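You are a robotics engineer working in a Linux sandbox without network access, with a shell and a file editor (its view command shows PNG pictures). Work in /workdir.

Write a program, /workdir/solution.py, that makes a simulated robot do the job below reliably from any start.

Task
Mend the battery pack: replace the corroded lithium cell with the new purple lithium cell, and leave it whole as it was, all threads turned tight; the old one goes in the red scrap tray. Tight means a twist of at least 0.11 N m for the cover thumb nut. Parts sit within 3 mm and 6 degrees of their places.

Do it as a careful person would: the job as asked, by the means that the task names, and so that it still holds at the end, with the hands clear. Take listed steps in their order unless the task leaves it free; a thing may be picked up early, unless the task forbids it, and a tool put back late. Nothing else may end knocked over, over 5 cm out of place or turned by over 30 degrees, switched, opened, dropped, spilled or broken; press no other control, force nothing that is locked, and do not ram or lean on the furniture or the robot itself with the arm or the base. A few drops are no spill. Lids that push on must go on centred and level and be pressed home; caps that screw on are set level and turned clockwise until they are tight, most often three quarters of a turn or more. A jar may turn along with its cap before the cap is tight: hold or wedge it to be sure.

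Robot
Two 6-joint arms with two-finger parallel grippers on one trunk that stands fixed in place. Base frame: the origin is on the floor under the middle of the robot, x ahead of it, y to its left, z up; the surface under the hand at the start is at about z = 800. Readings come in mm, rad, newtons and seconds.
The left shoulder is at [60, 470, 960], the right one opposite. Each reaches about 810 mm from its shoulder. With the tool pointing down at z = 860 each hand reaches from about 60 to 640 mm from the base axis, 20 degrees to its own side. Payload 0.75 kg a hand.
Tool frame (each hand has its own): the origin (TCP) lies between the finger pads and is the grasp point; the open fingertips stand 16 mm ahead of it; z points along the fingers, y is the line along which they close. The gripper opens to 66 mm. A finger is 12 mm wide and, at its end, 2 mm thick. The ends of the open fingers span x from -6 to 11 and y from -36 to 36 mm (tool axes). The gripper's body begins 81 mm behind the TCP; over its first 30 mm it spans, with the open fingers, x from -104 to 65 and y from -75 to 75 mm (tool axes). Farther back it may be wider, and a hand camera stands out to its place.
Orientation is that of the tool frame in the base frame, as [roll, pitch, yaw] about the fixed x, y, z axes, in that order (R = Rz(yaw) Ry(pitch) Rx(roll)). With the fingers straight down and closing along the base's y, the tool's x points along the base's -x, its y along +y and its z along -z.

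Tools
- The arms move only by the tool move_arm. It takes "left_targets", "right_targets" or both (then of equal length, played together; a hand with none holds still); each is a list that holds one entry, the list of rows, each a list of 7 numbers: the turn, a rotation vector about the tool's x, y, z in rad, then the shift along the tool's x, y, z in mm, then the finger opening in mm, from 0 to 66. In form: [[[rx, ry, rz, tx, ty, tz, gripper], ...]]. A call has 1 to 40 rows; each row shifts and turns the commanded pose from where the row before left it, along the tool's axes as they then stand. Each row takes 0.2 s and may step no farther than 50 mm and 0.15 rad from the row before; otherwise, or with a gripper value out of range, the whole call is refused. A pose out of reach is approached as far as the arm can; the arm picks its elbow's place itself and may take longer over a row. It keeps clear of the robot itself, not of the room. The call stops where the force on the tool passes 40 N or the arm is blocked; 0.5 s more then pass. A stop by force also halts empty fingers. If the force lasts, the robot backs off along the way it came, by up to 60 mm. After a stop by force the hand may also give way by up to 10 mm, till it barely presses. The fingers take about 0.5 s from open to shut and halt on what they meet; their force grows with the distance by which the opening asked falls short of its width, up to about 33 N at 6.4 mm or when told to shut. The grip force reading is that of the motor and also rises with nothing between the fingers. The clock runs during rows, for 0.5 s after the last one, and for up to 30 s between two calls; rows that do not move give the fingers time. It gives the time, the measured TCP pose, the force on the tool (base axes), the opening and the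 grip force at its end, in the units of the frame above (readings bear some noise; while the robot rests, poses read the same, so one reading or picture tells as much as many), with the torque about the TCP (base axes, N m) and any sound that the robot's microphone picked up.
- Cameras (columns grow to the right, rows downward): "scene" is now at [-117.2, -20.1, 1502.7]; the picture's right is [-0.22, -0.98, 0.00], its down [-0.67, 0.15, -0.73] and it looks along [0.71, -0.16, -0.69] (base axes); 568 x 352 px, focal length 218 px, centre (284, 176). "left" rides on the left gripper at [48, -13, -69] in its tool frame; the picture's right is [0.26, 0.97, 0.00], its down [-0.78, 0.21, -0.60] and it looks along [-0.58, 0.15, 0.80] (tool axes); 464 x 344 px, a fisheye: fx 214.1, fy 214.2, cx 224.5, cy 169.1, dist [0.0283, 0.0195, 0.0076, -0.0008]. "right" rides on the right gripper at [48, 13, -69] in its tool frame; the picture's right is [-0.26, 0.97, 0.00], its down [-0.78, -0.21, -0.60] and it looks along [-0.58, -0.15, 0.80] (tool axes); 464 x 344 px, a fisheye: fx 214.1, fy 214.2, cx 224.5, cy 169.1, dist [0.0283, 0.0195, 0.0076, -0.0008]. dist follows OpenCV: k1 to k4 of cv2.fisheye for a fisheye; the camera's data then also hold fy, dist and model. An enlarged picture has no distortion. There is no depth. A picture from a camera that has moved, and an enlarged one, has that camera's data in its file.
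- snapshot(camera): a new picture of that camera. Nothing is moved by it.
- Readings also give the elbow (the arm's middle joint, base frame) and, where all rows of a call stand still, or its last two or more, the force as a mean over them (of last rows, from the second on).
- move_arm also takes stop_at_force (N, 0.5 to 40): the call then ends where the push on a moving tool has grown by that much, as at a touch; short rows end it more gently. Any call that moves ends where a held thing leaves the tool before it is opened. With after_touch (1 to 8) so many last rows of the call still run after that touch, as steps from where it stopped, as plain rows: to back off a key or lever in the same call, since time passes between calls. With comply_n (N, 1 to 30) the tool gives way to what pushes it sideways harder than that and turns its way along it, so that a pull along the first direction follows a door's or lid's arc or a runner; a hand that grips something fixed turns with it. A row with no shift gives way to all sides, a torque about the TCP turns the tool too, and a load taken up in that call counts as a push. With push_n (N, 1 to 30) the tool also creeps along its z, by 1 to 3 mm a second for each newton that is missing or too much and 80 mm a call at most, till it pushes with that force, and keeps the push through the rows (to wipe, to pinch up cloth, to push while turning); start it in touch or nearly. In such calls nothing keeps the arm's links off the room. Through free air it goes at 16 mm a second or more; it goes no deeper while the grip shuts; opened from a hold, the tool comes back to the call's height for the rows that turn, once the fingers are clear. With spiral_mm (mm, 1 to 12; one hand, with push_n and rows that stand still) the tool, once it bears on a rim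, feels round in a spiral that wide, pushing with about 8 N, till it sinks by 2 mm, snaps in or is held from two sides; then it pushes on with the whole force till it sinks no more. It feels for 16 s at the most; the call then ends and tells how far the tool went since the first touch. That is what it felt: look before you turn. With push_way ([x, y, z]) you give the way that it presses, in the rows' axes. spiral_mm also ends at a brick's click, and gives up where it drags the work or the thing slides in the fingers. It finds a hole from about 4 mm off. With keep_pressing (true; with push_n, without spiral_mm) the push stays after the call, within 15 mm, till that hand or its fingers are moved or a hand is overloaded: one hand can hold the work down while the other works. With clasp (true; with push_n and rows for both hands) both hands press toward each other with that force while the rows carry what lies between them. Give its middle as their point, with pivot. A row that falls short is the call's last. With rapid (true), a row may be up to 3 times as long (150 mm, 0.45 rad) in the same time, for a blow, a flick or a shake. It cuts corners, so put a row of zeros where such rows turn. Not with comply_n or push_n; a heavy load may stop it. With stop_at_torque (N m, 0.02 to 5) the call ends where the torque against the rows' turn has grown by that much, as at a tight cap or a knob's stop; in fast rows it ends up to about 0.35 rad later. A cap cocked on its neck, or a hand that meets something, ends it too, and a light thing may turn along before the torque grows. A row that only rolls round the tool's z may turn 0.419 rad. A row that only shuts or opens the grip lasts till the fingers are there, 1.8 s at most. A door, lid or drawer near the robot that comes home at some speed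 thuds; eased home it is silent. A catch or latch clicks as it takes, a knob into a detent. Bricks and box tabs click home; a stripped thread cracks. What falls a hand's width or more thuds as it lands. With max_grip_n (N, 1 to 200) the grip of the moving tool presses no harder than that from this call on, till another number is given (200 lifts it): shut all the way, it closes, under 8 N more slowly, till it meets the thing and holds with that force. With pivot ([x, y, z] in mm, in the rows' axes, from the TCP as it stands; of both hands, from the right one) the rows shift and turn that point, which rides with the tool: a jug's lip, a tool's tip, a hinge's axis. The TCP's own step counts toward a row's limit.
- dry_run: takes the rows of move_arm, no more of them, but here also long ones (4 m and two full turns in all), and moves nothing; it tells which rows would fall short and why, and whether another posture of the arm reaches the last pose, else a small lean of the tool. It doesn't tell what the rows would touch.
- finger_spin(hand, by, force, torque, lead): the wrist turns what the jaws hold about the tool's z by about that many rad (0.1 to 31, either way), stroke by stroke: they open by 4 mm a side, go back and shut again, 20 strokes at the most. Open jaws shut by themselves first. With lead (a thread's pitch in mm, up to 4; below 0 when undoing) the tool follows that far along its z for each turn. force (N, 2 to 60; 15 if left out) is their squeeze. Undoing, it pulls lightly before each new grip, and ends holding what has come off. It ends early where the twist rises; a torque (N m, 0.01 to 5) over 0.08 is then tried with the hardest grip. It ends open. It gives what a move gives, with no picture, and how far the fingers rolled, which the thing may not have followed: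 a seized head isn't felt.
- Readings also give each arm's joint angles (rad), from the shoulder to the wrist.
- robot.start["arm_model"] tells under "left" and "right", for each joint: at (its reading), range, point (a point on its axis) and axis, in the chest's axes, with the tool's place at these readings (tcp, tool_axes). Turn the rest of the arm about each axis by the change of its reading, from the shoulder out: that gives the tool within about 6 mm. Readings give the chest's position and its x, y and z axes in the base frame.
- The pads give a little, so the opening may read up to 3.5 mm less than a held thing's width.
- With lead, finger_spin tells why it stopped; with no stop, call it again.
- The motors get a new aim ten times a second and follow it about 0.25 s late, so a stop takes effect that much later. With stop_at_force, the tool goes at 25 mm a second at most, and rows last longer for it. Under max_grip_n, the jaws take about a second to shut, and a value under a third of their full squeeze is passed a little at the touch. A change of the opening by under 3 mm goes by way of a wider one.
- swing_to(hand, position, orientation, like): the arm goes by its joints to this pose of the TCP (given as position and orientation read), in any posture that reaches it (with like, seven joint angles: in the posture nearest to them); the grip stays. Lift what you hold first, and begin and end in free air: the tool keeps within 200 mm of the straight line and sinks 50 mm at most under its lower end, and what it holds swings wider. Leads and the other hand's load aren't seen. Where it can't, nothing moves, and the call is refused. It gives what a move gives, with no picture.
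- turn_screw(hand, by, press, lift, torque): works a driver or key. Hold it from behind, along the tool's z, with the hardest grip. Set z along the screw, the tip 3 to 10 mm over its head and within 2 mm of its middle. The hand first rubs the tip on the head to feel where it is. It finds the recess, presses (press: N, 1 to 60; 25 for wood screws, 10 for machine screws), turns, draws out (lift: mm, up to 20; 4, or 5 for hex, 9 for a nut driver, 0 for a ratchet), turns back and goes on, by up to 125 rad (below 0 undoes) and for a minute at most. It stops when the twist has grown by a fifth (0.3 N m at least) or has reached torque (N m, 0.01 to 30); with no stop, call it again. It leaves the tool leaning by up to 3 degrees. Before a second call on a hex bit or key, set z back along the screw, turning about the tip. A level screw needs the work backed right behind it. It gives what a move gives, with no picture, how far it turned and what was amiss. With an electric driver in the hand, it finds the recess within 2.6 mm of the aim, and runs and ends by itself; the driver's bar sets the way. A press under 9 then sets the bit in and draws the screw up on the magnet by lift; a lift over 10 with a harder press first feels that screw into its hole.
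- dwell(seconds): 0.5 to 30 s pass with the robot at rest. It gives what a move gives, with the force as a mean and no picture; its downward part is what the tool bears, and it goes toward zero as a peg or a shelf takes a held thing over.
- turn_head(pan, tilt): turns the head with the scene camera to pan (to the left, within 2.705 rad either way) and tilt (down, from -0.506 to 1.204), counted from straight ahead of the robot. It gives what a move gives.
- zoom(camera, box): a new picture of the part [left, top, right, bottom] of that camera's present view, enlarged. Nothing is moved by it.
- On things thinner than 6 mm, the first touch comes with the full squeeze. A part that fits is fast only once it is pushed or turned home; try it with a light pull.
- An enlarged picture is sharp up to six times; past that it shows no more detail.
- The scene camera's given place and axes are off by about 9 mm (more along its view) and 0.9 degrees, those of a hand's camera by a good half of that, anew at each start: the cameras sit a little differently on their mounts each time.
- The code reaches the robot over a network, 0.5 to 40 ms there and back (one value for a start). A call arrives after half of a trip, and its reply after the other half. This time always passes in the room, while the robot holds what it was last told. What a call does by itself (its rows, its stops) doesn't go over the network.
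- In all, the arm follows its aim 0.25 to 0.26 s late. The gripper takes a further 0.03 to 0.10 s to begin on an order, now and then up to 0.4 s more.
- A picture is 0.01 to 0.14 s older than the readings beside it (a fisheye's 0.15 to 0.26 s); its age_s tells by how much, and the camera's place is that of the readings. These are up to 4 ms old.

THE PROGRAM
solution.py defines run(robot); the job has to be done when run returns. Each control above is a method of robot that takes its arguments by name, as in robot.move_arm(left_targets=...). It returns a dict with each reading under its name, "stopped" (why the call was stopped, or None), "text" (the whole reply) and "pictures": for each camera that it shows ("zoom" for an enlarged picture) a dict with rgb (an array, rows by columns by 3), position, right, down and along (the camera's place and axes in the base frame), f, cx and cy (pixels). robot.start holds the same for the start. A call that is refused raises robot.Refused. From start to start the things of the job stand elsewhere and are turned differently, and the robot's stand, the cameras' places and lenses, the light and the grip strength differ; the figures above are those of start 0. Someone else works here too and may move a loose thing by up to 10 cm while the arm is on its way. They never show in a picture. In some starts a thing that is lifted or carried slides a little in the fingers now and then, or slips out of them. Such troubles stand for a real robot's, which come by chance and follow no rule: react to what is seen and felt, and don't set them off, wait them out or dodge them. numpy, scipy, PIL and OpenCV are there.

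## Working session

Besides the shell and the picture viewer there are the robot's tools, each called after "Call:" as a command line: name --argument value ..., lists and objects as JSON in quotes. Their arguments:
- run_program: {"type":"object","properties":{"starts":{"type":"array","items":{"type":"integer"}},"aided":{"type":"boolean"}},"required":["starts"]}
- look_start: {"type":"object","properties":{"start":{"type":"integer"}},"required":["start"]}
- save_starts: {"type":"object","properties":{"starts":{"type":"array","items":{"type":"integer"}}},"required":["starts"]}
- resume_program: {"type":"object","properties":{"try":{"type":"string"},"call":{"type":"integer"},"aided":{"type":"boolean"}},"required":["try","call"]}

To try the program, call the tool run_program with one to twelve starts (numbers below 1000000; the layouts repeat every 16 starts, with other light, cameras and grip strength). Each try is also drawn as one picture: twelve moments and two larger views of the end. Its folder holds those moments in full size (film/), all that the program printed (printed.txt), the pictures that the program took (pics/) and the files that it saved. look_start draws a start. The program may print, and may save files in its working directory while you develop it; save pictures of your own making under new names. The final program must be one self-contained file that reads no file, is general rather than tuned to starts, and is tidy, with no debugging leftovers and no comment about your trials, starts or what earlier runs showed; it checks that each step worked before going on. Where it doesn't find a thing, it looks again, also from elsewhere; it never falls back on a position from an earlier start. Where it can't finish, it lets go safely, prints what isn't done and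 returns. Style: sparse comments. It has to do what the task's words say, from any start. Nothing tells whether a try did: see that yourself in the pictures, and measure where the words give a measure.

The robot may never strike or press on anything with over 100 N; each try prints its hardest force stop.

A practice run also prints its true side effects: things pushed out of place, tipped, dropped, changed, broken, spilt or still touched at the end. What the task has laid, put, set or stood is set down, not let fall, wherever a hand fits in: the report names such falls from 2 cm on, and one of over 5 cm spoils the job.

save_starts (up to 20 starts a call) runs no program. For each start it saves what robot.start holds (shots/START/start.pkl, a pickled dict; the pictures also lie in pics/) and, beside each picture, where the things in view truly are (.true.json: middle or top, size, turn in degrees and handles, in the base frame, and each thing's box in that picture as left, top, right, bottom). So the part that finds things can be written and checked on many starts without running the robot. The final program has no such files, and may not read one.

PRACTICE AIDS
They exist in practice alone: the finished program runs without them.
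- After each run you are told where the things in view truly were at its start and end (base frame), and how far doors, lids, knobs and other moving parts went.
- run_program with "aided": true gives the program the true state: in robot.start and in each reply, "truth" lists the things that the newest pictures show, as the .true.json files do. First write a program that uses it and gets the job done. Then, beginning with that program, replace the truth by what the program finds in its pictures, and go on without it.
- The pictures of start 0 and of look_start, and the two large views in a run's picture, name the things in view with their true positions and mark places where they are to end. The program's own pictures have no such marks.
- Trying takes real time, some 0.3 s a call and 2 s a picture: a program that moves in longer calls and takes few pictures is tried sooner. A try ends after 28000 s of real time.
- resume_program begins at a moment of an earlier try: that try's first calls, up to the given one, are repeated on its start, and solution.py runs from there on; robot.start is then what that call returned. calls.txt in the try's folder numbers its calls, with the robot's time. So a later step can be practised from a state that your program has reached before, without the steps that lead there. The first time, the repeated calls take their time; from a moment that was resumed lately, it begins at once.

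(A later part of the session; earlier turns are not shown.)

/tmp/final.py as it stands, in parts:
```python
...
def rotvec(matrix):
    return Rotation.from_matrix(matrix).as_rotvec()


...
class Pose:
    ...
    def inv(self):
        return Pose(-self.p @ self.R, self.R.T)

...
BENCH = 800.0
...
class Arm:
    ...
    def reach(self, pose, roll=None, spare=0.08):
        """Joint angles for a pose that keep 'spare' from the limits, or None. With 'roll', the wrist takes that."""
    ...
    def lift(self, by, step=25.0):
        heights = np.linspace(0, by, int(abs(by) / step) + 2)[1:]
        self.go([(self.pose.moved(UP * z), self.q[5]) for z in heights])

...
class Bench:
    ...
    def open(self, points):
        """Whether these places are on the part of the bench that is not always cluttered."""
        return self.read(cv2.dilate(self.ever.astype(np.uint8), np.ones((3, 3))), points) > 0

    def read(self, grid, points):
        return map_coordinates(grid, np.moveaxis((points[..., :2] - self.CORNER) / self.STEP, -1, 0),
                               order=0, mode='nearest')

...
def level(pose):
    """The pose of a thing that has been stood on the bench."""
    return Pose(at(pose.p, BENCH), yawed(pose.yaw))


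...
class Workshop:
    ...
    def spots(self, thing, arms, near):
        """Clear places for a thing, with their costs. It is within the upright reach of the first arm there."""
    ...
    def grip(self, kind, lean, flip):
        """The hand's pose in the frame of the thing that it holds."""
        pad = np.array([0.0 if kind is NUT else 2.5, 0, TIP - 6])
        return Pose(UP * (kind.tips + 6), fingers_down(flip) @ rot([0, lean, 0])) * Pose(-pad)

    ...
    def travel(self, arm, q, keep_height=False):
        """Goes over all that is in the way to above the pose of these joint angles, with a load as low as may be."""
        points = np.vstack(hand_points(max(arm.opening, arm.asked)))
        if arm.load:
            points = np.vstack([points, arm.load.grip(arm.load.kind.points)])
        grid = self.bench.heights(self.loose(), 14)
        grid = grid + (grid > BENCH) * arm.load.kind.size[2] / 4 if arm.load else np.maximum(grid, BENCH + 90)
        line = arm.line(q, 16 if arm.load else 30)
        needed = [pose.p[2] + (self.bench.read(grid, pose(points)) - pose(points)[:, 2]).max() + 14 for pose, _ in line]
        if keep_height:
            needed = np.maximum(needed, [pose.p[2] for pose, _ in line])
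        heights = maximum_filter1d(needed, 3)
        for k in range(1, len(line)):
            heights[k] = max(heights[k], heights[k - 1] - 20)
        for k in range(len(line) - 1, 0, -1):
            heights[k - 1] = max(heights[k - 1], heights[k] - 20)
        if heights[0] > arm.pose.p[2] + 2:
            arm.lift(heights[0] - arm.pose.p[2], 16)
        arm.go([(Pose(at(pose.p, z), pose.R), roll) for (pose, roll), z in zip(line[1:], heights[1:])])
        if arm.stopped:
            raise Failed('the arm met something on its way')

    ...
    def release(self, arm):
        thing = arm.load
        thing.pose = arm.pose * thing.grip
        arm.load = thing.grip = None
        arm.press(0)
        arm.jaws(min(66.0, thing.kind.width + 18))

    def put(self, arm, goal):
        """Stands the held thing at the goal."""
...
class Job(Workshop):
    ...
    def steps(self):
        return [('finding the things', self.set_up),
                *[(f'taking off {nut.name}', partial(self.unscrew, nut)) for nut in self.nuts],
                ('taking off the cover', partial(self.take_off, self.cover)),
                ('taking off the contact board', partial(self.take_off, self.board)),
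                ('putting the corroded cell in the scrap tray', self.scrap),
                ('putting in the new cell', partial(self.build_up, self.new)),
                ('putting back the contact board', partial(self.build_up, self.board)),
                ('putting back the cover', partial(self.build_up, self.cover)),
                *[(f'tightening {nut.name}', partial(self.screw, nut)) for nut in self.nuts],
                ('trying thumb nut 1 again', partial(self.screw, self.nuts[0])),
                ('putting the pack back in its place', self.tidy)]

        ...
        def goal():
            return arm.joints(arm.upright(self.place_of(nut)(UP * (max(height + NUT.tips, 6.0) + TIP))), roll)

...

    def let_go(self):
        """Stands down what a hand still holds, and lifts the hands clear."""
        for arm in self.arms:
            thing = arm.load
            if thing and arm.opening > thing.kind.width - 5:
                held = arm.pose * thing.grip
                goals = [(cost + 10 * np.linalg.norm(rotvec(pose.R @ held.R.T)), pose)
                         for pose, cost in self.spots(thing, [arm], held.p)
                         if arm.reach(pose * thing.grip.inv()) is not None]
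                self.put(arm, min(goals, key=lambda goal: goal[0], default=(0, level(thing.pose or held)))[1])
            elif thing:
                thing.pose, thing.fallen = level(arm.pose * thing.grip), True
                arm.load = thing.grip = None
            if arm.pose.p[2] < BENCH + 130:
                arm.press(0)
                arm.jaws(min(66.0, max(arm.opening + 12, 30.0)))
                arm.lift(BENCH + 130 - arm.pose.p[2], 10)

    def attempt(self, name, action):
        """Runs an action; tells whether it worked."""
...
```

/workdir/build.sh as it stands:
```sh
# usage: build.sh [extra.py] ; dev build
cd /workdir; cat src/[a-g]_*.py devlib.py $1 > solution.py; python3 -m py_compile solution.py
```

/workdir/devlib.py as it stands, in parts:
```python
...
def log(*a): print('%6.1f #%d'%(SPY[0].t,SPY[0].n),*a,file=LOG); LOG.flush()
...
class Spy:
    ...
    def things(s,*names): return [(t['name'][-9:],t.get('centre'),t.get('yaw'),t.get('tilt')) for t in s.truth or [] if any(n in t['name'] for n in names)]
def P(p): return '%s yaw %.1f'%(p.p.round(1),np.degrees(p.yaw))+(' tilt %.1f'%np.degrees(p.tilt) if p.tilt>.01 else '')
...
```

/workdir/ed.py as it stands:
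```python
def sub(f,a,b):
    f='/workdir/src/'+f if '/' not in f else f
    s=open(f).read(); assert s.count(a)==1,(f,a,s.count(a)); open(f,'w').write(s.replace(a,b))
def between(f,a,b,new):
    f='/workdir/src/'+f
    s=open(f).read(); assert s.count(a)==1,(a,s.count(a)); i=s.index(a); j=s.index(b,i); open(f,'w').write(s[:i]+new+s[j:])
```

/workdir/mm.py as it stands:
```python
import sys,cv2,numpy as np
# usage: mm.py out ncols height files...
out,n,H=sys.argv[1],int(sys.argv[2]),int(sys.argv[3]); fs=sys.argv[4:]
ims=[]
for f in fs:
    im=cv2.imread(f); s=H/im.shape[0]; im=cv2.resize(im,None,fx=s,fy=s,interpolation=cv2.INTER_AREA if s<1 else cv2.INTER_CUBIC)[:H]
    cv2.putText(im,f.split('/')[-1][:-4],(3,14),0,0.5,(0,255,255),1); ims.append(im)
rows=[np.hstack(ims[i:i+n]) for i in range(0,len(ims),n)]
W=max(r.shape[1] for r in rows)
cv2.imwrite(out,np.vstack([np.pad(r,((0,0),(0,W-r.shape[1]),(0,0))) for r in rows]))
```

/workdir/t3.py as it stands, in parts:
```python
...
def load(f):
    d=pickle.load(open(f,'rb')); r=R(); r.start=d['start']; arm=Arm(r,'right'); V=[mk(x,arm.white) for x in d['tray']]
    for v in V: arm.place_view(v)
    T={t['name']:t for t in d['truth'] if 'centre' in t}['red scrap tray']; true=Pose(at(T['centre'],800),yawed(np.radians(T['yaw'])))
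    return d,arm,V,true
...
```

View /workdir/runs/055_start9/film.png

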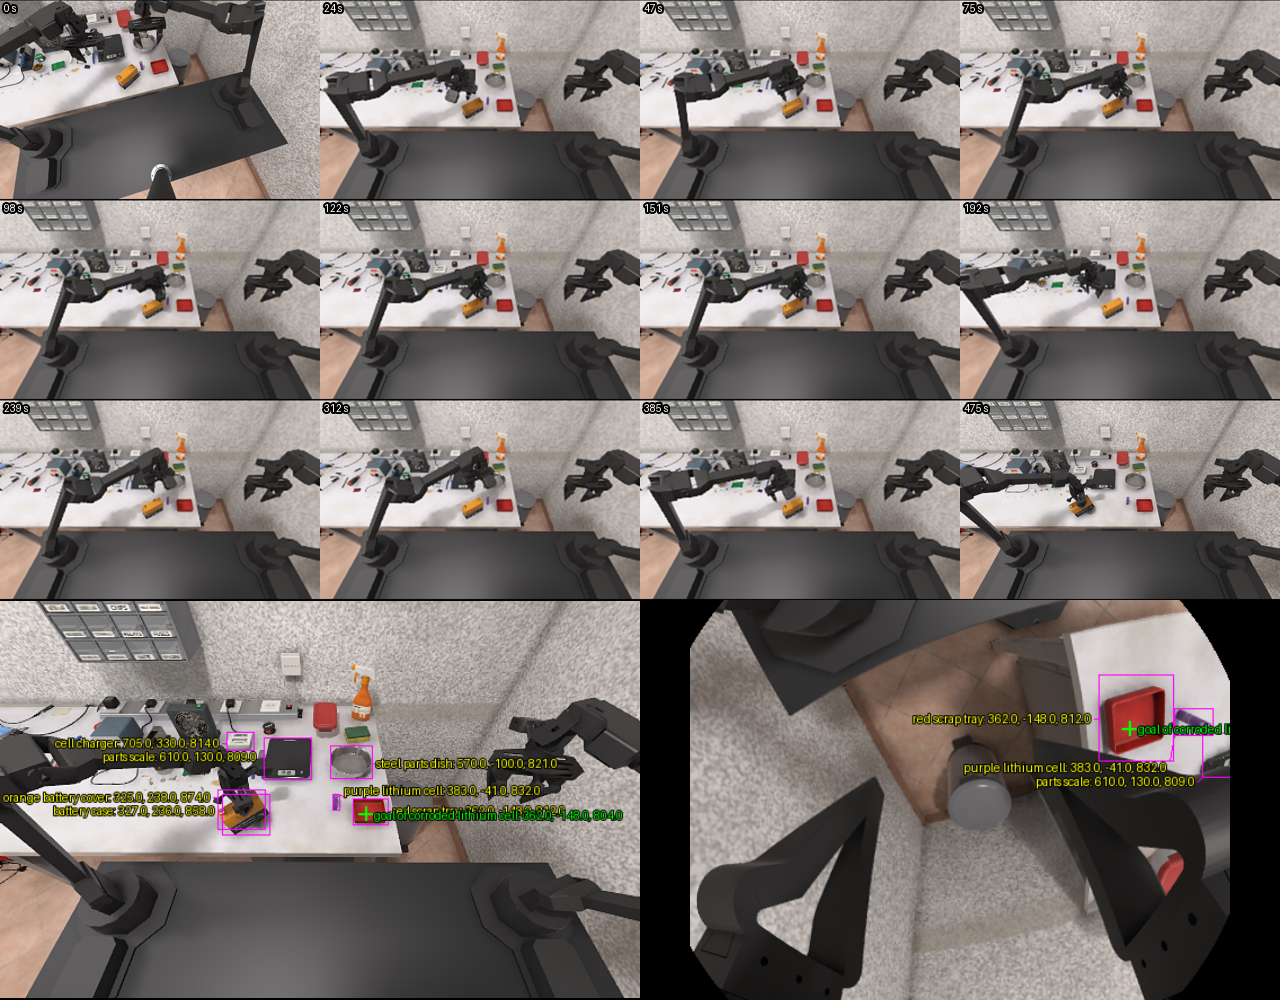

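```bash
cd /workdir && for s in 75 77; do echo == $s; grep -a "==\|sight left the pack\|watch share\| undo " runs/054_start$s/log.txt | awk '/==/ || /sight/ {print; next} /watch/ {n=split($0,a," "); if (a[n]>1.5||a[n]<-1.5) print}' | cut -c1-170; done; grep -a -B12 -A6 "#552 TROUBLE" runs/054_start76/log.txt | cut -c1-200
```

```text
== 75
   0.0 #0 == finding the things
  39.9 #40 == taking off thumb nut 1
  48.0 #48 sight left the pack [287.  205.4 799.7] yaw -78.5 share [0.93 0.93 0.93] moved [ 0.15  0.24 -0.32]
 180.6 #157 == taking off thumb nut 2
 193.4 #167 sight left the pack [285.2 205.8 799.9] yaw -80.2 share [0.9 0.9 0.9] moved [-0.5  -0.26  0.18]
 225.3 #193    watch share 1.00 [1.26 1.11 0.01] 1.9
 239.3 #204    watch share 1.00 [1.62 0.92 0.02] 1.9
 268.5 #226    watch share 1.00 [2.96 3.55 0.02] 4.0
 320.9 #269 == taking off the cover
 332.3 #279 sight left the pack [298.2 222.1 800. ] yaw -59.8 share [0.3  0.84 0.84] moved [ 9.28  7.67 -0.11]
 358.8 #300 == taking off the contact board
 370.9 #310 sight left the pack [297.9 221.4 800.8] yaw -59.6 share [0.89 0.89 0.08] moved [-0.37 -0.73  0.81]
 396.7 #332 == putting the corroded cell in the scrap tray
 409.9 #342 sight left the pack [297.5 221.7 799.9] yaw -59.8 share [0.84 0.84 0.84] moved [-0.33  0.3  -0.9 ]
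 460.0 #383 == putting in the new cell
 474.9 #393 sight left the pack [297.  222.4 800. ] yaw -59.7 share [0.84 0.84 0.84] moved [-0.55  0.74  0.13]
 519.3 #431 == putting back the contact board
 530.4 #441 sight left the pack [297.  222.4 799.5] yaw -59.7 share [0.83 0.83 0.83] moved [-0.21 -0.04 -0.56]
 572.9 #481 == putting back the cover
 584.3 #491 sight left the pack [297.  222.  800.4] yaw -59.5 share [0.88 0.88 0.88] moved [ 0.58 -0.65  0.91]
 624.8 #526 == tightening thumb nut 1
 635.8 #536 sight left the pack [297.7 221.4 799.9] yaw -59.7 share [0.89 0.89 0.89] moved [ 0.99 -0.93 -0.49]
 815.1 #715 == tightening thumb nut 2
 828.9 #725 sight left the pack [296.8 223.7 799.8] yaw -60.8 share [0.89 0.89 0.89] moved [ 0.18 -0.93 -0.24]
 890.1 #782    watch share 0.98 [-2.07  0.25  0.09] -1.9
 946.5 #833    watch share 0.96 [-3.29 -0.25  0.04] -3.6
1011.4 #901    watch share 1.00 [-14.45  -2.8    0.07] -15.8
1012.8 #902 == trying thumb nut 1 again
1023.0 #912 sight left the pack [275.5 224.8 799.9] yaw -81.3 share [0.91 0.91 0.91] moved [ 0.47  0.01 -0.34]
1048.9 #941 == putting the pack back in its place
1061.7 #951 sight left the pack [275.2 224.6 800.1] yaw -81.6 share [0.91 0.91 0.91] moved [ 0.15 -1.01  0.15]
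== 77
   0.0 #0 == finding the things
  41.8 #40 == taking off thumb nut 1
  51.0 #48 sight left the pack [462.1 159.2 799.7] yaw -44.5 share [0.89 0.89 0.89] moved [ 0.15  0.11 -0.28]
 186.3 #161 == taking off thumb nut 2
 200.1 #171 sight left the pack [460.5 159.5 799.7] yaw -45.9 share [0.89 0.89 0.89] moved [-0.11 -0.33 -0.13]
 250.9 #214    watch share 0.99 [1.27 2.11 0.06] 2.3
 329.6 #276 == taking off the cover
 342.9 #286 sight left the pack [461.3 163.4 799.8] yaw -42.0 share [0.88 0.88 0.88] moved [ 0.5   0.83 -0.27]
 369.5 #307 == taking off the contact board
 381.8 #317 sight left the pack [461.4 163.4 800.1] yaw -42.2 share [0.89 0.89 0.89] moved [0.17 0.07 0.3 ]
 407.3 #339 == putting the corroded cell in the scrap tray
 420.4 #349 sight left the pack [460.7 163.9 799.7] yaw -41.9 share [0.82 0.82 0.82] moved [-0.73  0.45 -0.39]
 502.1 #421 == putting in the new cell
 566.6 #465 sight left the pack [459.3 165.4 799.4] yaw -41.9 share [0.81 0.81 0.81] moved [-1.42  1.46 -0.34]
 607.4 #500 == putting back the contact board
 619.9 #510 sight left the pack [459.5 165.5 799.5] yaw -41.9 share [0.83 0.83 0.17] moved [0.52 0.4  0.14]
 659.6 #545 == putting back the cover
 672.1 #555 sight left the pack [459.5 165.2 800.3] yaw -41.9 share [0.89 0.89 0.89] moved [ 0.43 -0.29  0.75]
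 712.6 #589 == tightening thumb nut 1
 725.0 #599 sight left the pack [460.5 164.7 800. ] yaw -42.0 share [0.88 0.88 0.88] moved [ 0.92 -0.43 -0.27]
 912.1 #782 == tightening thumb nut 2
 925.2 #792 sight left the pack [458.4 164.1 800. ] yaw -41.6 share [0.87 0.87 0.87] moved [ 0.02 -0.14 -0.07]
 993.6 #861    watch share 1.00 [-2.96 -1.3   0.  ] -3.0
1012.7 #878    watch share 1.00 [-4.71 -1.87  0.06] -4.8
1050.4 #912    watch share 1.00 [-2.62 -0.5   0.07] -2.6
1069.1 #929    watch share 1.00 [-2.64 -1.05 -0.03] -2.5
1109.6 #972 == trying thumb nut 1 again
1121.7 #982 sight left the pack [445.1 159.8 799.6] yaw -54.5 share [0.89 0.89 0.89] moved [ 0.13  0.03 -0.52]
1144.9 #1008 == putting the pack back in its place
1158.7 #1018 sight left the pack [445.1 159.9 799.9] yaw -54.3 share [0.89 0.89 0.89] moved [0.1  0.1  0.22]
 608.7 #517 sight left the pack [336.6 173.2 800.9] yaw 100.0 share [0.89 0.89 0.27] moved [ 0.14 -0.46  1.01]
 616.5 #524    shows the cover 0.91 [ 0. -3.  0.]
 616.5 #524    shows the cover 0.77 [0. 0. 0.]
 616.5 #524 sight left the cover [349.  407.8 801. ] yaw -180.0 share [0.98 0.98 0.98] moved [-0.27 -0.76  0.96]
 616.5 #524 move the cover [275.06    inf]
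 622.4 #531    shows the cover 0.76 [0. 0. 0.]
 622.4 #531    shows the cover 0.8 [0. 0. 0.]
 622.4 #531 sight left the cover [348.8 407.6 800.5] yaw 180.0 share [0.97 0.97 0.97] moved [-0.22 -0.13 -0.42]
 628.1 #535 confirm the cover 1.00 [-0.2   0.46  0.49]
 631.3 #538 grasp the cover miss [-0.15  0.2   1.02] q [ 0.25  0.12  2.32 -0.    0.7   0.25] lean 0.00
 639.2 #545 regard the cover share 1.00 [ 0.25 -0.08  0.18] [-0.06 -0.09  0.03] grip [ 2.23  0.08 21.84]
 643.1 #549 put the cover [440. 556. 800.] yaw -120.0 z -3.5 F 2 18 height 1.3
 646.4 #552 TROUBLE putting back the cover the cover was not where the hand could take it 
 653.0 #558    shows the pack 0.73 [0. 0. 0.]
 653.0 #558    shows the scrap tray 0.69 [ 0. -3.  0.]
 653.0 #558    shows the cover 0.84 [9. 0. 0.]
 653.0 #558    shows the corroded cell 0.81 [0. 0. 0.]
 653.0 #558    shows thumb nut 1 0.72 [-3.  0.  0.]
 653.0 #558    shows thumb nut 2 0.77 [-3.  0.  0.]
```

View /workdir/runs/054_start77/film.png

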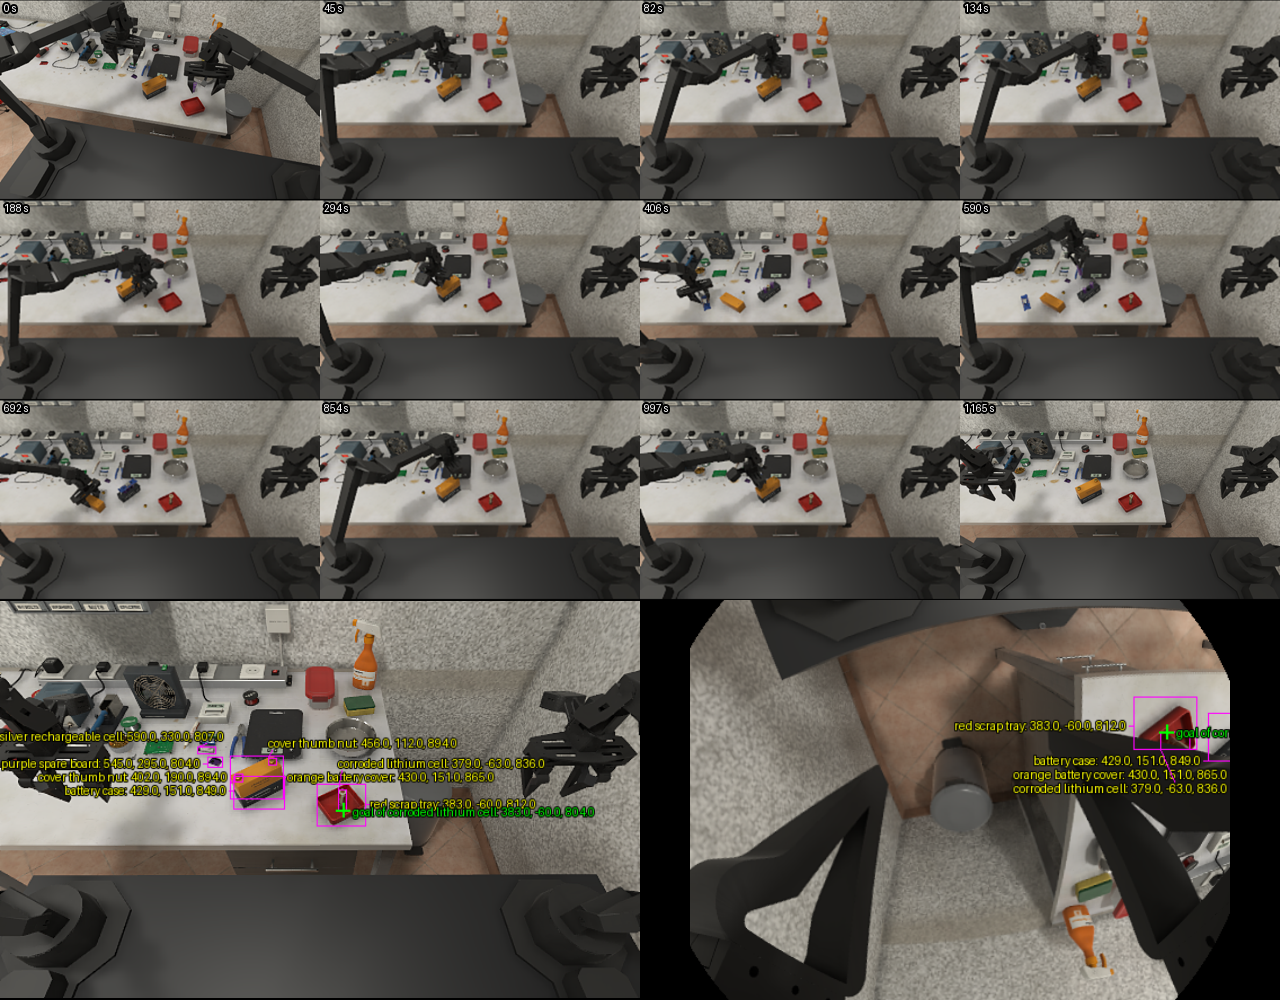

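```bash
cd /workdir && for d in runs/04[0-4]_* runs/052_* runs/054_*; do f=$d/log.txt; [ -f $f ] || continue; x=$(awk '/== trying/{p=1} /== putting the pack/{p=0} p&&/ do z/' $f | sed 's/.*free//' | tr '\n' '|' | cut -c1-150); [ -n "$x" ] && echo "$(basename $d) $x"; done; grep -a -h "crack" runs/*/log.txt | head -3
```

```text
040_start55  0.030 tight p11 -0.1:0.13 -0.2:0.18|
040_start57  0.030 tight p11 -0.1:0.10 -0.2:0.18|
040_start58  0.030 tight p11 -0.1:0.01 -0.2:0.19 -0.2:0.22|
040_start59  0.030 tight p11 -0.1:0.14 -0.2:0.07 -0.3:0.03 -0.4:-0.04 -0.7:0.22|
040_start60  0.030 tight p11 -0.1:0.16 -0.1:0.22|
040_start67  0.030 tight p11 -0.1:0.06 -0.2:0.03 -0.3:0.02 -0.6:0.18 -0.7:0.24|
040_start88  0.030 tight p11 -0.1:0.17 -0.2:0.12|
044_start61  0.030 tight p11 -0.1:0.09 -0.2:0.05 -0.3:0.05 -0.6:0.20|
044_start62  0.030 tight p11 -0.1:0.04 -0.2:0.00 -0.3:-0.06 -0.4:0.06 -0.5:0.17 -0.5:0.23|
044_start63  0.037 tight p11 -0.1:-0.07 -0.2:0.15 -0.3:0.22|
044_start64  0.030 slid p11 -0.1:0.06 -0.2:-0.00 -0.3:-0.06 -0.6:0.24| 0.030 tight p9 -1.0:0.04 -1.3:0.26|
044_start65  0.030 slid p13 -0.1:0.09 -0.2:0.08 -0.3:0.06 -0.4:-0.03 -0.5:-0.05 -0.8:0.03| 0.030 tight p9 -1.1:0.25|
044_start66  0.030 tight p11 -0.1:0.21|
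044_start68  0.030 tight p11 -0.1:0.17 -0.2:0.20|
052_start70  0.030 tight p11 -0.1:0.14 -0.2:0.13 -0.2:0.19|
052_start71  0.030 tight p11 -0.1:0.05 -0.2:0.17 -0.2:0.18|
052_start73  0.030 tight p11 -0.1:0.18 -0.2:0.17|
052_start78  0.030 slid p13 -0.1:0.14 -0.2:0.12 -0.3:0.08 -0.4:-0.03 -0.5:-0.07| 0.030 slid p9 -0.8:0.08 -0.9:0.04 -1.0:-0.08 -1.3:0.30| 0.030 tight p8 -1.6:0.24|
052_start79  0.033 tight p11 -0.1:-0.08 -0.2:0.09 -0.3:0.18 -0.4:0.20|
052_start80  0.030 tight p11 -0.1:0.03 -0.2:-0.06 -0.3:-0.01 -0.4:0.18 -0.4:0.30|
052_start81  0.030 slid p11 -0.1:0.04 -0.2:0.03 -0.3:-0.08 -0.4:-0.00 -0.5:0.08 -0.6:0.18| 0.030 tight p9 -0.9:0.01 -1.2:0.25|
054_start101  0.030 tight p11 -0.1:0.07 -0.2:-0.01 -0.3:-0.03 -0.6:0.23|
054_start74  0.030 tight p11 -0.1:0.03 -0.2:-0.05 -0.3:-0.08 -0.4:0.00 -0.5:0.12 -0.6:0.23|
054_start75  0.030 tight p11 -0.1:-0.03 -0.2:-0.03 -0.3:-0.04 -0.4:0.15 -0.4:0.25|
054_start76  0.040 tight p11 -0.1:0.14 -0.2:0.15|
054_start77  0.030 tight p11 -0.1:-0.02 -0.2:0.09 -0.3:0.17 -0.3:0.21|
054_start95  0.037 tight p11 -0.1:-0.10 -0.2:-0.02 -0.3:0.14 -0.4:0.16|
```

```bash
cd /workdir && cp -r src old/src_054 && python3 - <<'E'
exec(open('ed.py').read())
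sub('f_shop.py','''        grid = grid + (grid > BENCH) * arm.load.kind.size[2] / 4 if arm.load else np.maximum(grid, BENCH + 90)
''','''        if arm.load:
            grid = grid + (grid > BENCH) * arm.load.kind.size[2] / 4
        lost = any(thing.fallen for thing in self.things if thing is not arm.load)
        grid = np.maximum(grid, BENCH + (12 * lost if arm.load else 90))
''')
sub('g_job.py',"""                ('trying thumb nut 1 again', partial(self.screw, self.nuts[0])),
""","""                *[(f'trying {nut.name} again', partial(self.screw, nut)) for nut in self.nuts],
""")
between('g_job.py','    def let_go(self):','            elif thing:\n','''    def stand_down(self, arm):
        """Stands the load on the bench. If it is caught on something, it is lowered till that bears it."""
        thing = arm.load
        held = arm.pose * thing.grip
        goals = [(cost + 10 * np.linalg.norm(rotvec(pose.R @ held.R.T)), pose)
                 for pose, cost in self.spots(thing, [arm], held.p) if arm.reach(pose * thing.grip.inv()) is not None]
        try:
            self.put(arm, min(goals, key=lambda goal: goal[0], default=(0, level(thing.pose or held)))[1])
        except Failed:
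            if not (arm.stopped and arm.load):
                raise
            for _ in range(30):
                height = arm.pose.p[2]
                arm.lift(-8, 4)
                if arm.stopped or arm.pose.p[2] > height - 3:
                    break
            self.release(arm)
            thing.pose, thing.fallen = level(thing.pose), True

    def let_go(self):
        """Stands down what a hand still holds, and lifts the hands clear."""
        for arm in self.arms:
            thing = arm.load
            if thing and arm.opening > thing.kind.width - 5:
                self.stand_down(arm)
''')
E
cat > /tmp/x7.py <<'E'
_run=run
def run(robot):
    global RESUME
    t=robot.start['t']
    RESUME=[r for k,r in ((356.7,('053_start9',0,'trouble319')),(270.2,('053_start0',0,'trouble241')),(485.0,('054_start12',0,'trouble447'))) if abs(k-t)<2][0]; Job.made_way=[]
    _run(robot)
def main(job,k):
    nut=job.nuts[0]
    for _ in range(3):
        log('TRUTH',nut.fallen,nut.pose and P(nut.pose),SPY[0].things('thumb nut','case'))
        if not nut.fallen and not job.arm.load or SPY[0].n>580: break
        job.attempt('r',job.recover)
E
sh build.sh /tmp/x7.py; python3 final.py /tmp/final.py; ls runs/054_start12/*.pkl runs/053_start0/*.pkl; sed -n 241p runs/053_start0/calls.txt; sed -n 447p runs/054_start12/calls.txt; grep -n "def let_go" -A18 src/g_job.py
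```

```text
once numpy
once __call__
once __mul__
undefined set() 1877 lines
runs/053_start0/fits.pkl
runs/053_start0/trouble156.pkl
runs/053_start0/trouble241.pkl
runs/053_start0/trouble299.pkl
runs/053_start0/trouble353.pkl
runs/054_start12/fits.pkl
runs/054_start12/trouble135.pkl
runs/054_start12/trouble209.pkl
runs/054_start12/trouble302.pkl
runs/054_start12/trouble392.pkl
runs/054_start12/trouble447.pkl
runs/054_start12/trouble449.pkl
241 270.2 s move_arm
447 485.0 s move_arm
569:    def let_go(self):
570-        """Stands down what a hand still holds, and lifts the hands clear."""
571-        for arm in self.arms:
572-            thing = arm.load
573-            if thing and arm.opening > thing.kind.width - 5:
574-                self.stand_down(arm)
575-            elif thing:
576-                thing.pose, thing.fallen = level(arm.pose * thing.grip), True
577-                arm.load = thing.grip = None
578-            if arm.pose.p[2] < BENCH + 130:
579-                arm.press(0)
580-                arm.jaws(min(66.0, max(arm.opening + 12, 30.0)))
581-                arm.lift(BENCH + 130 - arm.pose.p[2], 10)
582-
583-    def attempt(self, name, action):
584-        """Runs an action; tells whether it worked."""
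585-        try:
586-            action()
587-        except Exception as trouble:
```

Call:
resume_program --try "053_start9" --call 319 --aided true

```text
start 9: the program ran to its end; ended at 680 s after 275 calls; force stops 3, the hardest at 52 N; side effects: pack cover is still touched; pack nut is still touched; picture: runs/056_start9/film.png
truly, at the start (base frame, mm): battery case middle [318.0, 51.0, 849.0], turned -57.0 degrees; purple lithium cell middle [383.0, -41.0, 832.0], turned 142.0 degrees; orange battery cover middle [318.0, 51.0, 865.0], turned -57.0 degrees; cover thumb nut middle [292.0, 91.0, 894.0], turned -57.0 degrees; cover thumb nut middle [343.0, 12.0, 894.0], turned -57.0 degrees; red scrap tray top [362.0, -148.0, 804.0], turned 91.0 degrees; red scrap tray middle [362.0, -148.0, 812.0], turned 91.0 degrees; steel parts dish middle [570.0, -100.0, 821.0], turned -90.0 degrees; purple spare board middle [495.0, 295.0, 804.0], turned -113.0 degrees; pliers middle [581.0, 229.0, 807.0], turned 2.0 degrees; silver rechargeable cell middle [540.0, 330.0, 807.0], turned 169.0 degrees; parts scale middle [610.0, 130.0, 809.0], turned -90.0 degrees; blue rechargeable cell middle [570.0, 330.0, 807.0], turned 174.0 degrees; green rechargeable cell middle [600.0, 330.0, 807.0], turned 180.0 degrees; flux pen middle [604.0, 387.0, 807.0], turned -97.0 degrees; circuit board with a cold joint middle [550.0, 470.0, 806.0], turned -84.0 degrees
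truly, at the end (base frame, mm): battery case middle [351.0, 363.0, 856.0], turned -115.0 degrees; purple lithium cell middle [383.0, -41.0, 832.0], turned 142.0 degrees; orange battery cover middle [348.0, 365.0, 872.0], turned -115.0 degrees; cover thumb nut middle [363.0, 413.0, 897.0], turned -30.0 degrees; cover thumb nut middle [321.0, 109.0, 808.0], turned 118.0 degrees; red scrap tray top [362.0, -148.0, 804.0], turned 91.0 degrees; purple spare board middle [495.0, 295.0, 804.0], turned -113.0 degrees; wing nut middle [508.0, 535.0, 807.0], turned -50.0 degrees; circuit board with a cold joint middle [550.0, 470.0, 806.0], turned -84.0 degrees; silver rechargeable cell middle [540.0, 330.0, 807.0], turned 169.0 degrees; large washer middle [503.0, 575.0, 801.0], turned -10.0 degrees; blue rechargeable cell middle [570.0, 330.0, 807.0], turned 174.0 degrees; flux pen middle [604.0, 387.0, 807.0], turned -97.0 degrees; green rechargeable cell middle [600.0, 330.0, 807.0], turned 180.0 degrees; brass wool tip cleaner middle [560.0, 585.0, 814.0], turned -90.0 degrees; pliers middle [581.0, 229.0, 807.0], turned 2.0 degrees
truly, parts that move: parts scale tare button slides from 0 (shut) to 2 (open) mm: -0 at the start, -0 to -0 on the way, -0 at the end; top drawer unit drawer slides from 0 (shut) to 455 (open) mm: 0 at the start, 0 to 0 on the way, 0 at the end
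resumed: the arm met something on its way
r: the arm met something on its way
```

Call:
resume_program --try "053_start0" --call 241 --aided true

```text
start 0: the program ran to its end; ended at 357 s after 63 calls; force stops 0; side effects: none; picture: runs/057_start0/film.png
truly, at the start (base frame, mm): battery case middle [356.0, 79.0, 849.0], turned -86.0 degrees; purple lithium cell middle [330.0, -83.0, 832.0], turned 130.0 degrees; orange battery cover middle [356.0, 79.0, 865.0], turned -86.0 degrees; cover thumb nut middle [353.0, 125.0, 894.0], turned -86.0 degrees; cover thumb nut middle [360.0, 32.0, 894.0], turned -86.0 degrees; red scrap tray top [421.0, -153.0, 804.0], turned -9.0 degrees; red scrap tray middle [421.0, -153.0, 812.0], turned -9.0 degrees; steel parts dish middle [570.0, -100.0, 821.0], turned -90.0 degrees; parts scale tare button middle [524.0, 75.0, 819.0], slid to -0.0 (shut 0.0, open 2.0); purple spare board middle [495.0, 295.0, 804.0], turned -113.0 degrees; parts scale middle [610.0, 130.0, 809.0], turned -90.0 degrees; pliers middle [581.0, 229.0, 807.0], turned 2.0 degrees; silver rechargeable cell middle [540.0, 330.0, 807.0], turned 169.0 degrees; blue rechargeable cell middle [570.0, 330.0, 807.0], turned 174.0 degrees
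truly, at the end (base frame, mm): battery case middle [353.0, 80.0, 849.0], turned -89.0 degrees; purple lithium cell middle [330.0, -83.0, 832.0], turned 130.0 degrees; orange battery cover middle [353.0, 80.0, 865.0], turned -89.0 degrees; cover thumb nut middle [353.0, 127.0, 894.0], turned -89.0 degrees; cover thumb nut middle [225.0, 205.0, 805.0], turned 167.0 degrees; red scrap tray top [421.0, -153.0, 804.0], turned -9.0 degrees; purple spare board middle [495.0, 295.0, 804.0], turned -113.0 degrees; parts scale tare button middle [524.0, 75.0, 819.0], slid to -0.0 (shut 0.0, open 2.0); silver rechargeable cell middle [540.0, 330.0, 807.0], turned 169.0 degrees; pliers middle [581.0, 229.0, 807.0], turned 2.0 degrees; blue rechargeable cell middle [570.0, 330.0, 807.0], turned 174.0 degrees; red scrap tray middle [421.0, -153.0, 812.0], turned -9.0 degrees; parts scale middle [610.0, 130.0, 809.0], turned -90.0 degrees; green rechargeable cell middle [600.0, 330.0, 807.0], turned 180.0 degrees; circuit board with a cold joint middle [550.0, 470.0, 806.0], turned -84.0 degrees
truly, parts that move: parts scale tare button slides from 0 (shut) to 2 (open) mm: -0 at the start, -0 to -0 on the way, -0 at the end
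resumed: neither hand can move thumb nut 1
r: neither hand can move thumb nut 1
r: neither hand can move thumb nut 1
r: neither hand can move thumb nut 1
```

```bash
cd /workdir; for d in runs/056* runs/057*; do echo $d; grep -a "TRUTH\|TROUBLE\|DROP\| put \|regard\| move \| grasp \|NOTE\|confirm\|Error\|sight" $d/log.txt | cut -c1-210; done
```

```text
runs/056_start9
 370.9 #330 sight left thumb nut 1 [348.4   5.2 898.1] yaw -53.2 share [0.03] moved [-2.59  1.21  8.61]
 376.8 #337 sight left thumb nut 1 [349.5  14.7 800. ] yaw -68.6 share [0.] moved [0. 0. 0.]
 389.8 #352 sight left thumb nut 1 [325.1  95.2 804.7] yaw 119.2 tilt 89.9 share [0.14 0.16 0.16 0.2  0.18 0.21 0.17 0.25 0.18 0.16 0.24 0.18 0.15 0.23 0.19] moved [ 6.2  -6.82 -4.37]
 397.5 #359 sight left thumb nut 1 [327.3 102.9 798. ] yaw -70.2 share [0.1  0.11 0.17] moved [ 5.03  5.25 -2.11]
 418.9 #376 sight left thumb nut 1 [327.7 104.3 799. ] yaw -69.1 share [0.16 0.18 0.08] moved [ 4.94  5.36 -1.19]
 424.7 #383 sight left thumb nut 1 [332.  103.3 806.8] yaw -35.2 tilt 90.0 share [0.28 0.2  0.2  0.27 0.21 0.19 0.18 0.18 0.15 0.3  0.16 0.12 0.24 0.15 0.18] moved [11.08  6.78 -2.23]
 440.3 #392 move the pack [4.07  inf]
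 454.6 #401 sight left the pack [324.9  43.  800.4] yaw -55.7 share [0.88 0.88 0.88] moved [-0.48 -0.25 -0.06]
 459.5 #405 confirm the pack 1.00 [ 0.09  0.62 -0.33]
 465.7 #412 grasp the pack miss [0.35 0.57 0.5 ] q [ 1.01  0.57  1.38 -0.    1.2   0.04] lean 0.01
 474.0 #419 regard the pack share 1.00 [-0.19  0.06  0.21] [ 0.02 -0.49  0.16] grip [ 2.53  0.06 73.  ]
 476.9 #422 put the pack [328. 232. 800.] yaw -55.7 z -1 F -2 20 height 0.9
 492.6 #435 sight left thumb nut 1 [349.5  14.7 800. ] yaw -68.6 share [0.] moved [0. 0. 0.]
 506.1 #450 sight left thumb nut 1 [331.8 103.2 812. ] yaw -164.1 tilt 89.9 share [0.3  0.25 0.32 0.36 0.34 0.21 0.15 0.24 0.31 0.5  0.56 0.4  0.32 0.31 0.22] moved [10.44  5.79  3.16]
 514.1 #457 sight left thumb nut 1 [326.4  99.9 797.7] yaw -66.6 share [0.11 0.38 0.38] moved [-6.12 -6.59 -2.55]
 520.1 #464 sight left thumb nut 1 [332.5 103.7 808.8] yaw 100.2 tilt 90.0 share [0.62 0.63 0.62 0.62 0.35 0.34 0.3  0.21 0.31 0.43 0.34 0.23 0.4  0.26 0.31] moved [ 0.93 -3.04 -0.34]
 520.1 #464 move thumb nut 1 [262.6  282.62]
 533.0 #471 sight left thumb nut 1 [332.6 103.8 808.9] yaw 77.8 tilt 90.0 share [0.61 0.59 0.61 0.6  0.37 0.33 0.33 0.19 0.29 0.44 0.33 0.2  0.39 0.27 0.33] moved [0.09 0.04 0.12]
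 547.8 #486 sight left thumb nut 1 [332.5 103.3 808.5] yaw -157.4 tilt 89.9 share [0.6  0.6  0.59 0.61 0.35 0.32 0.32 0.2  0.29 0.43 0.32 0.23 0.34 0.27 0.32] moved [-2.53  1.79 -0.36]
 555.4 #493 sight left thumb nut 1 [326.8 102.4 792.8] yaw 104.8 share [0.33 0.35 0.4 ] moved [ 2.47  4.01 -7.  ]
 570.5 #503 sight left thumb nut 1 [332.4 103.8 808.9] yaw -148.7 tilt 89.9 share [0.26 0.32 0.31 0.4  0.61 0.36 0.3  0.17 0.22 0.35 0.43 0.23 0.22 0.3  0.25] moved [-0.62  7.24 -0.33]
 578.3 #510 sight left thumb nut 1 [326.4 100.1 798.7] yaw 101.1 share [0.17 0.34 0.31] moved [-7.62 -0.27 -1.84]
 586.1 #518 sight left thumb nut 1 [301.9 279.7 899.9] yaw 43.0 tilt 90.0 share [0.45 0.56 0.56 0.6  0.48 0.38 0.54 0.61 0.63 0.6  0.54 0.39 0.53 0.62 0.62] moved [-6.35 13.31  3.97]
 597.2 #522 confirm thumb nut 1 0.61 [ 0.59  2.01 -4.51]
 604.5 #531 grasp thumb nut 1 miss [ 0.21  0.28 -0.26] q [ 1.02  0.25  1.96 -0.52  1.48 -0.64] lean 0.72
 611.6 #536       NOTE move_arm stopped in row 15 (left hand): the force on the tool passed its limit at 46 N (the readings are from after the stop); the commanded pose is now the measured one ['stopped in row 
 611.6 #536 TROUBLE resumed the arm met something on its way 
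 611.6 #536 TRUTH True [301.9 279.7 899.9] yaw 43.0 tilt 90.0 [('tery case', [336.0, 303.0, 851.0], -97.0, 8), ('thumb nut', [336.0, 351.0, 896.0], 24.0, 8), ('thumb nut', [321.0, 109.0, 808.0], 118.0, 90)]
 614.3 #538       NOTE move_arm stopped in row 5 (left hand): the force on the tool passed its limit at 52 N (the readings are from after the stop); the commanded pose is now the measured one ['stopped in row 5
 631.5 #555 sight left thumb nut 1 [349.3 348.8 802.9] yaw -33.9 share [0.09 0.04] moved [1.27 1.38 2.91]
 644.5 #570 sight left thumb nut 1 [353.5 334.1 900. ] yaw -87.5 tilt 90.1 share [0.63 0.63 0.63 0.63 0.65 0.61 0.51 0.39 0.57 0.65 0.66 0.62 0.49 0.4  0.56] moved [ -3.04 -10.81   4.53]
 644.5 #570 move thumb nut 1 [42.14   inf]
 656.7 #577 sight left thumb nut 1 [351.9 334.3 900.1] yaw -100.8 tilt 90.1 share [0.64 0.66 0.66 0.65 0.61 0.55 0.41 0.54 0.61 0.64 0.64 0.58 0.38 0.51 0.61] moved [-1.65  0.16  0.11]
 667.8 #582 confirm thumb nut 1 0.60 [-1.6  -0.53 -3.4 ]
 673.9 #589 grasp thumb nut 1 miss [ 0.15  0.21 -0.3 ] q [-0.07  0.08  2.21  0.77  1.18  0.91] lean 0.72
 680.1 #594       NOTE move_arm stopped in row 11 (left hand): the force on the tool passed its limit at 48 N (the readings are from after the stop); the commanded pose is now the measured one ['stopped in row 
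 680.1 #594 TROUBLE r the arm met something on its way 
 680.1 #594 TRUTH True [351.9 334.3 900.1] yaw -100.8 tilt 90.1 [('tery case', [351.0, 363.0, 856.0], -115.0, 13), ('thumb nut', [363.0, 413.0, 897.0], -30.0, 13)]
runs/057_start0
 283.7 #252 sight left thumb nut 1 [333.3  73.4 799.9] yaw -53.8 share [0.03] moved [-2.62 -1.37 -0.06]
 298.1 #267 sight left thumb nut 1 [223.3 209.3 805.1] yaw 57.1 tilt 90.0 share [0.38 0.37 0.46 0.49 0.37 0.46 0.57 0.58 0.57 0.51 0.14 0.5  0.57 0.6  0.59] moved [ 7.57  2.83 -4.07]
 305.8 #274 sight left thumb nut 1 [218.5 203.6 796. ] yaw -45.2 share [0.91 0.91 0.91] moved [-0.86  1.51 -3.43]
 305.8 #274 move thumb nut 1 [ 820.65 1600.62]
 305.8 #274 TROUBLE resumed neither hand can move thumb nut 1 
 305.8 #274 TRUTH True [218.5 203.6 796. ] yaw -45.2 [('tery case', [353.0, 80.0, 849.0], -89.0, 0), ('thumb nut', [353.0, 127.0, 894.0], -89.0, 0), ('thumb nut', [225.0, 205.0, 805.0], 167.0, 180)]
 322.2 #284 sight left thumb nut 1 [218.5 203.6 797.7] yaw -39.3 share [0.92 0.92 0.92] moved [0.01 0.03 1.75]
 322.2 #284 move thumb nut 1 [ 714.64 1497.77]
 322.2 #284 TROUBLE r neither hand can move thumb nut 1 
 322.2 #284 TRUTH True [218.5 203.6 797.7] yaw -39.3 [('tery case', [353.0, 80.0, 849.0], -89.0, 0), ('thumb nut', [353.0, 127.0, 894.0], -89.0, 0), ('thumb nut', [225.0, 205.0, 805.0], 167.0, 180)]
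 339.4 #294 sight left thumb nut 1 [218.5 203.5 795.7] yaw -34.0 share [0.9 0.9 0.9] moved [-0.06 -0.16 -2.04]
 339.4 #294 move thumb nut 1 [ 708.71 1544.98]
 339.4 #294 TROUBLE r neither hand can move thumb nut 1 
 339.4 #294 TRUTH True [218.5 203.5 795.7] yaw -34.0 [('tery case', [353.0, 80.0, 849.0], -89.0, 0), ('thumb nut', [353.0, 127.0, 894.0], -89.0, 0), ('thumb nut', [225.0, 205.0, 805.0], 167.0, 180)]
 356.5 #304 sight left thumb nut 1 [218.5 203.6 796.3] yaw -27.1 share [0.88 0.88 0.88] moved [0.06 0.12 0.59]
 356.5 #304 move thumb nut 1 [ 698.88 1528.24]
 356.5 #304 TROUBLE r neither hand can move thumb nut 1 
```

```bash
cd /workdir && python3 mm.py /tmp/m.png 4 300 runs/056_start9/k0464_* runs/056_start9/k0471_* runs/056_start9/k0486_* runs/056_start9/k0518_*
```

```text
(no output)
```

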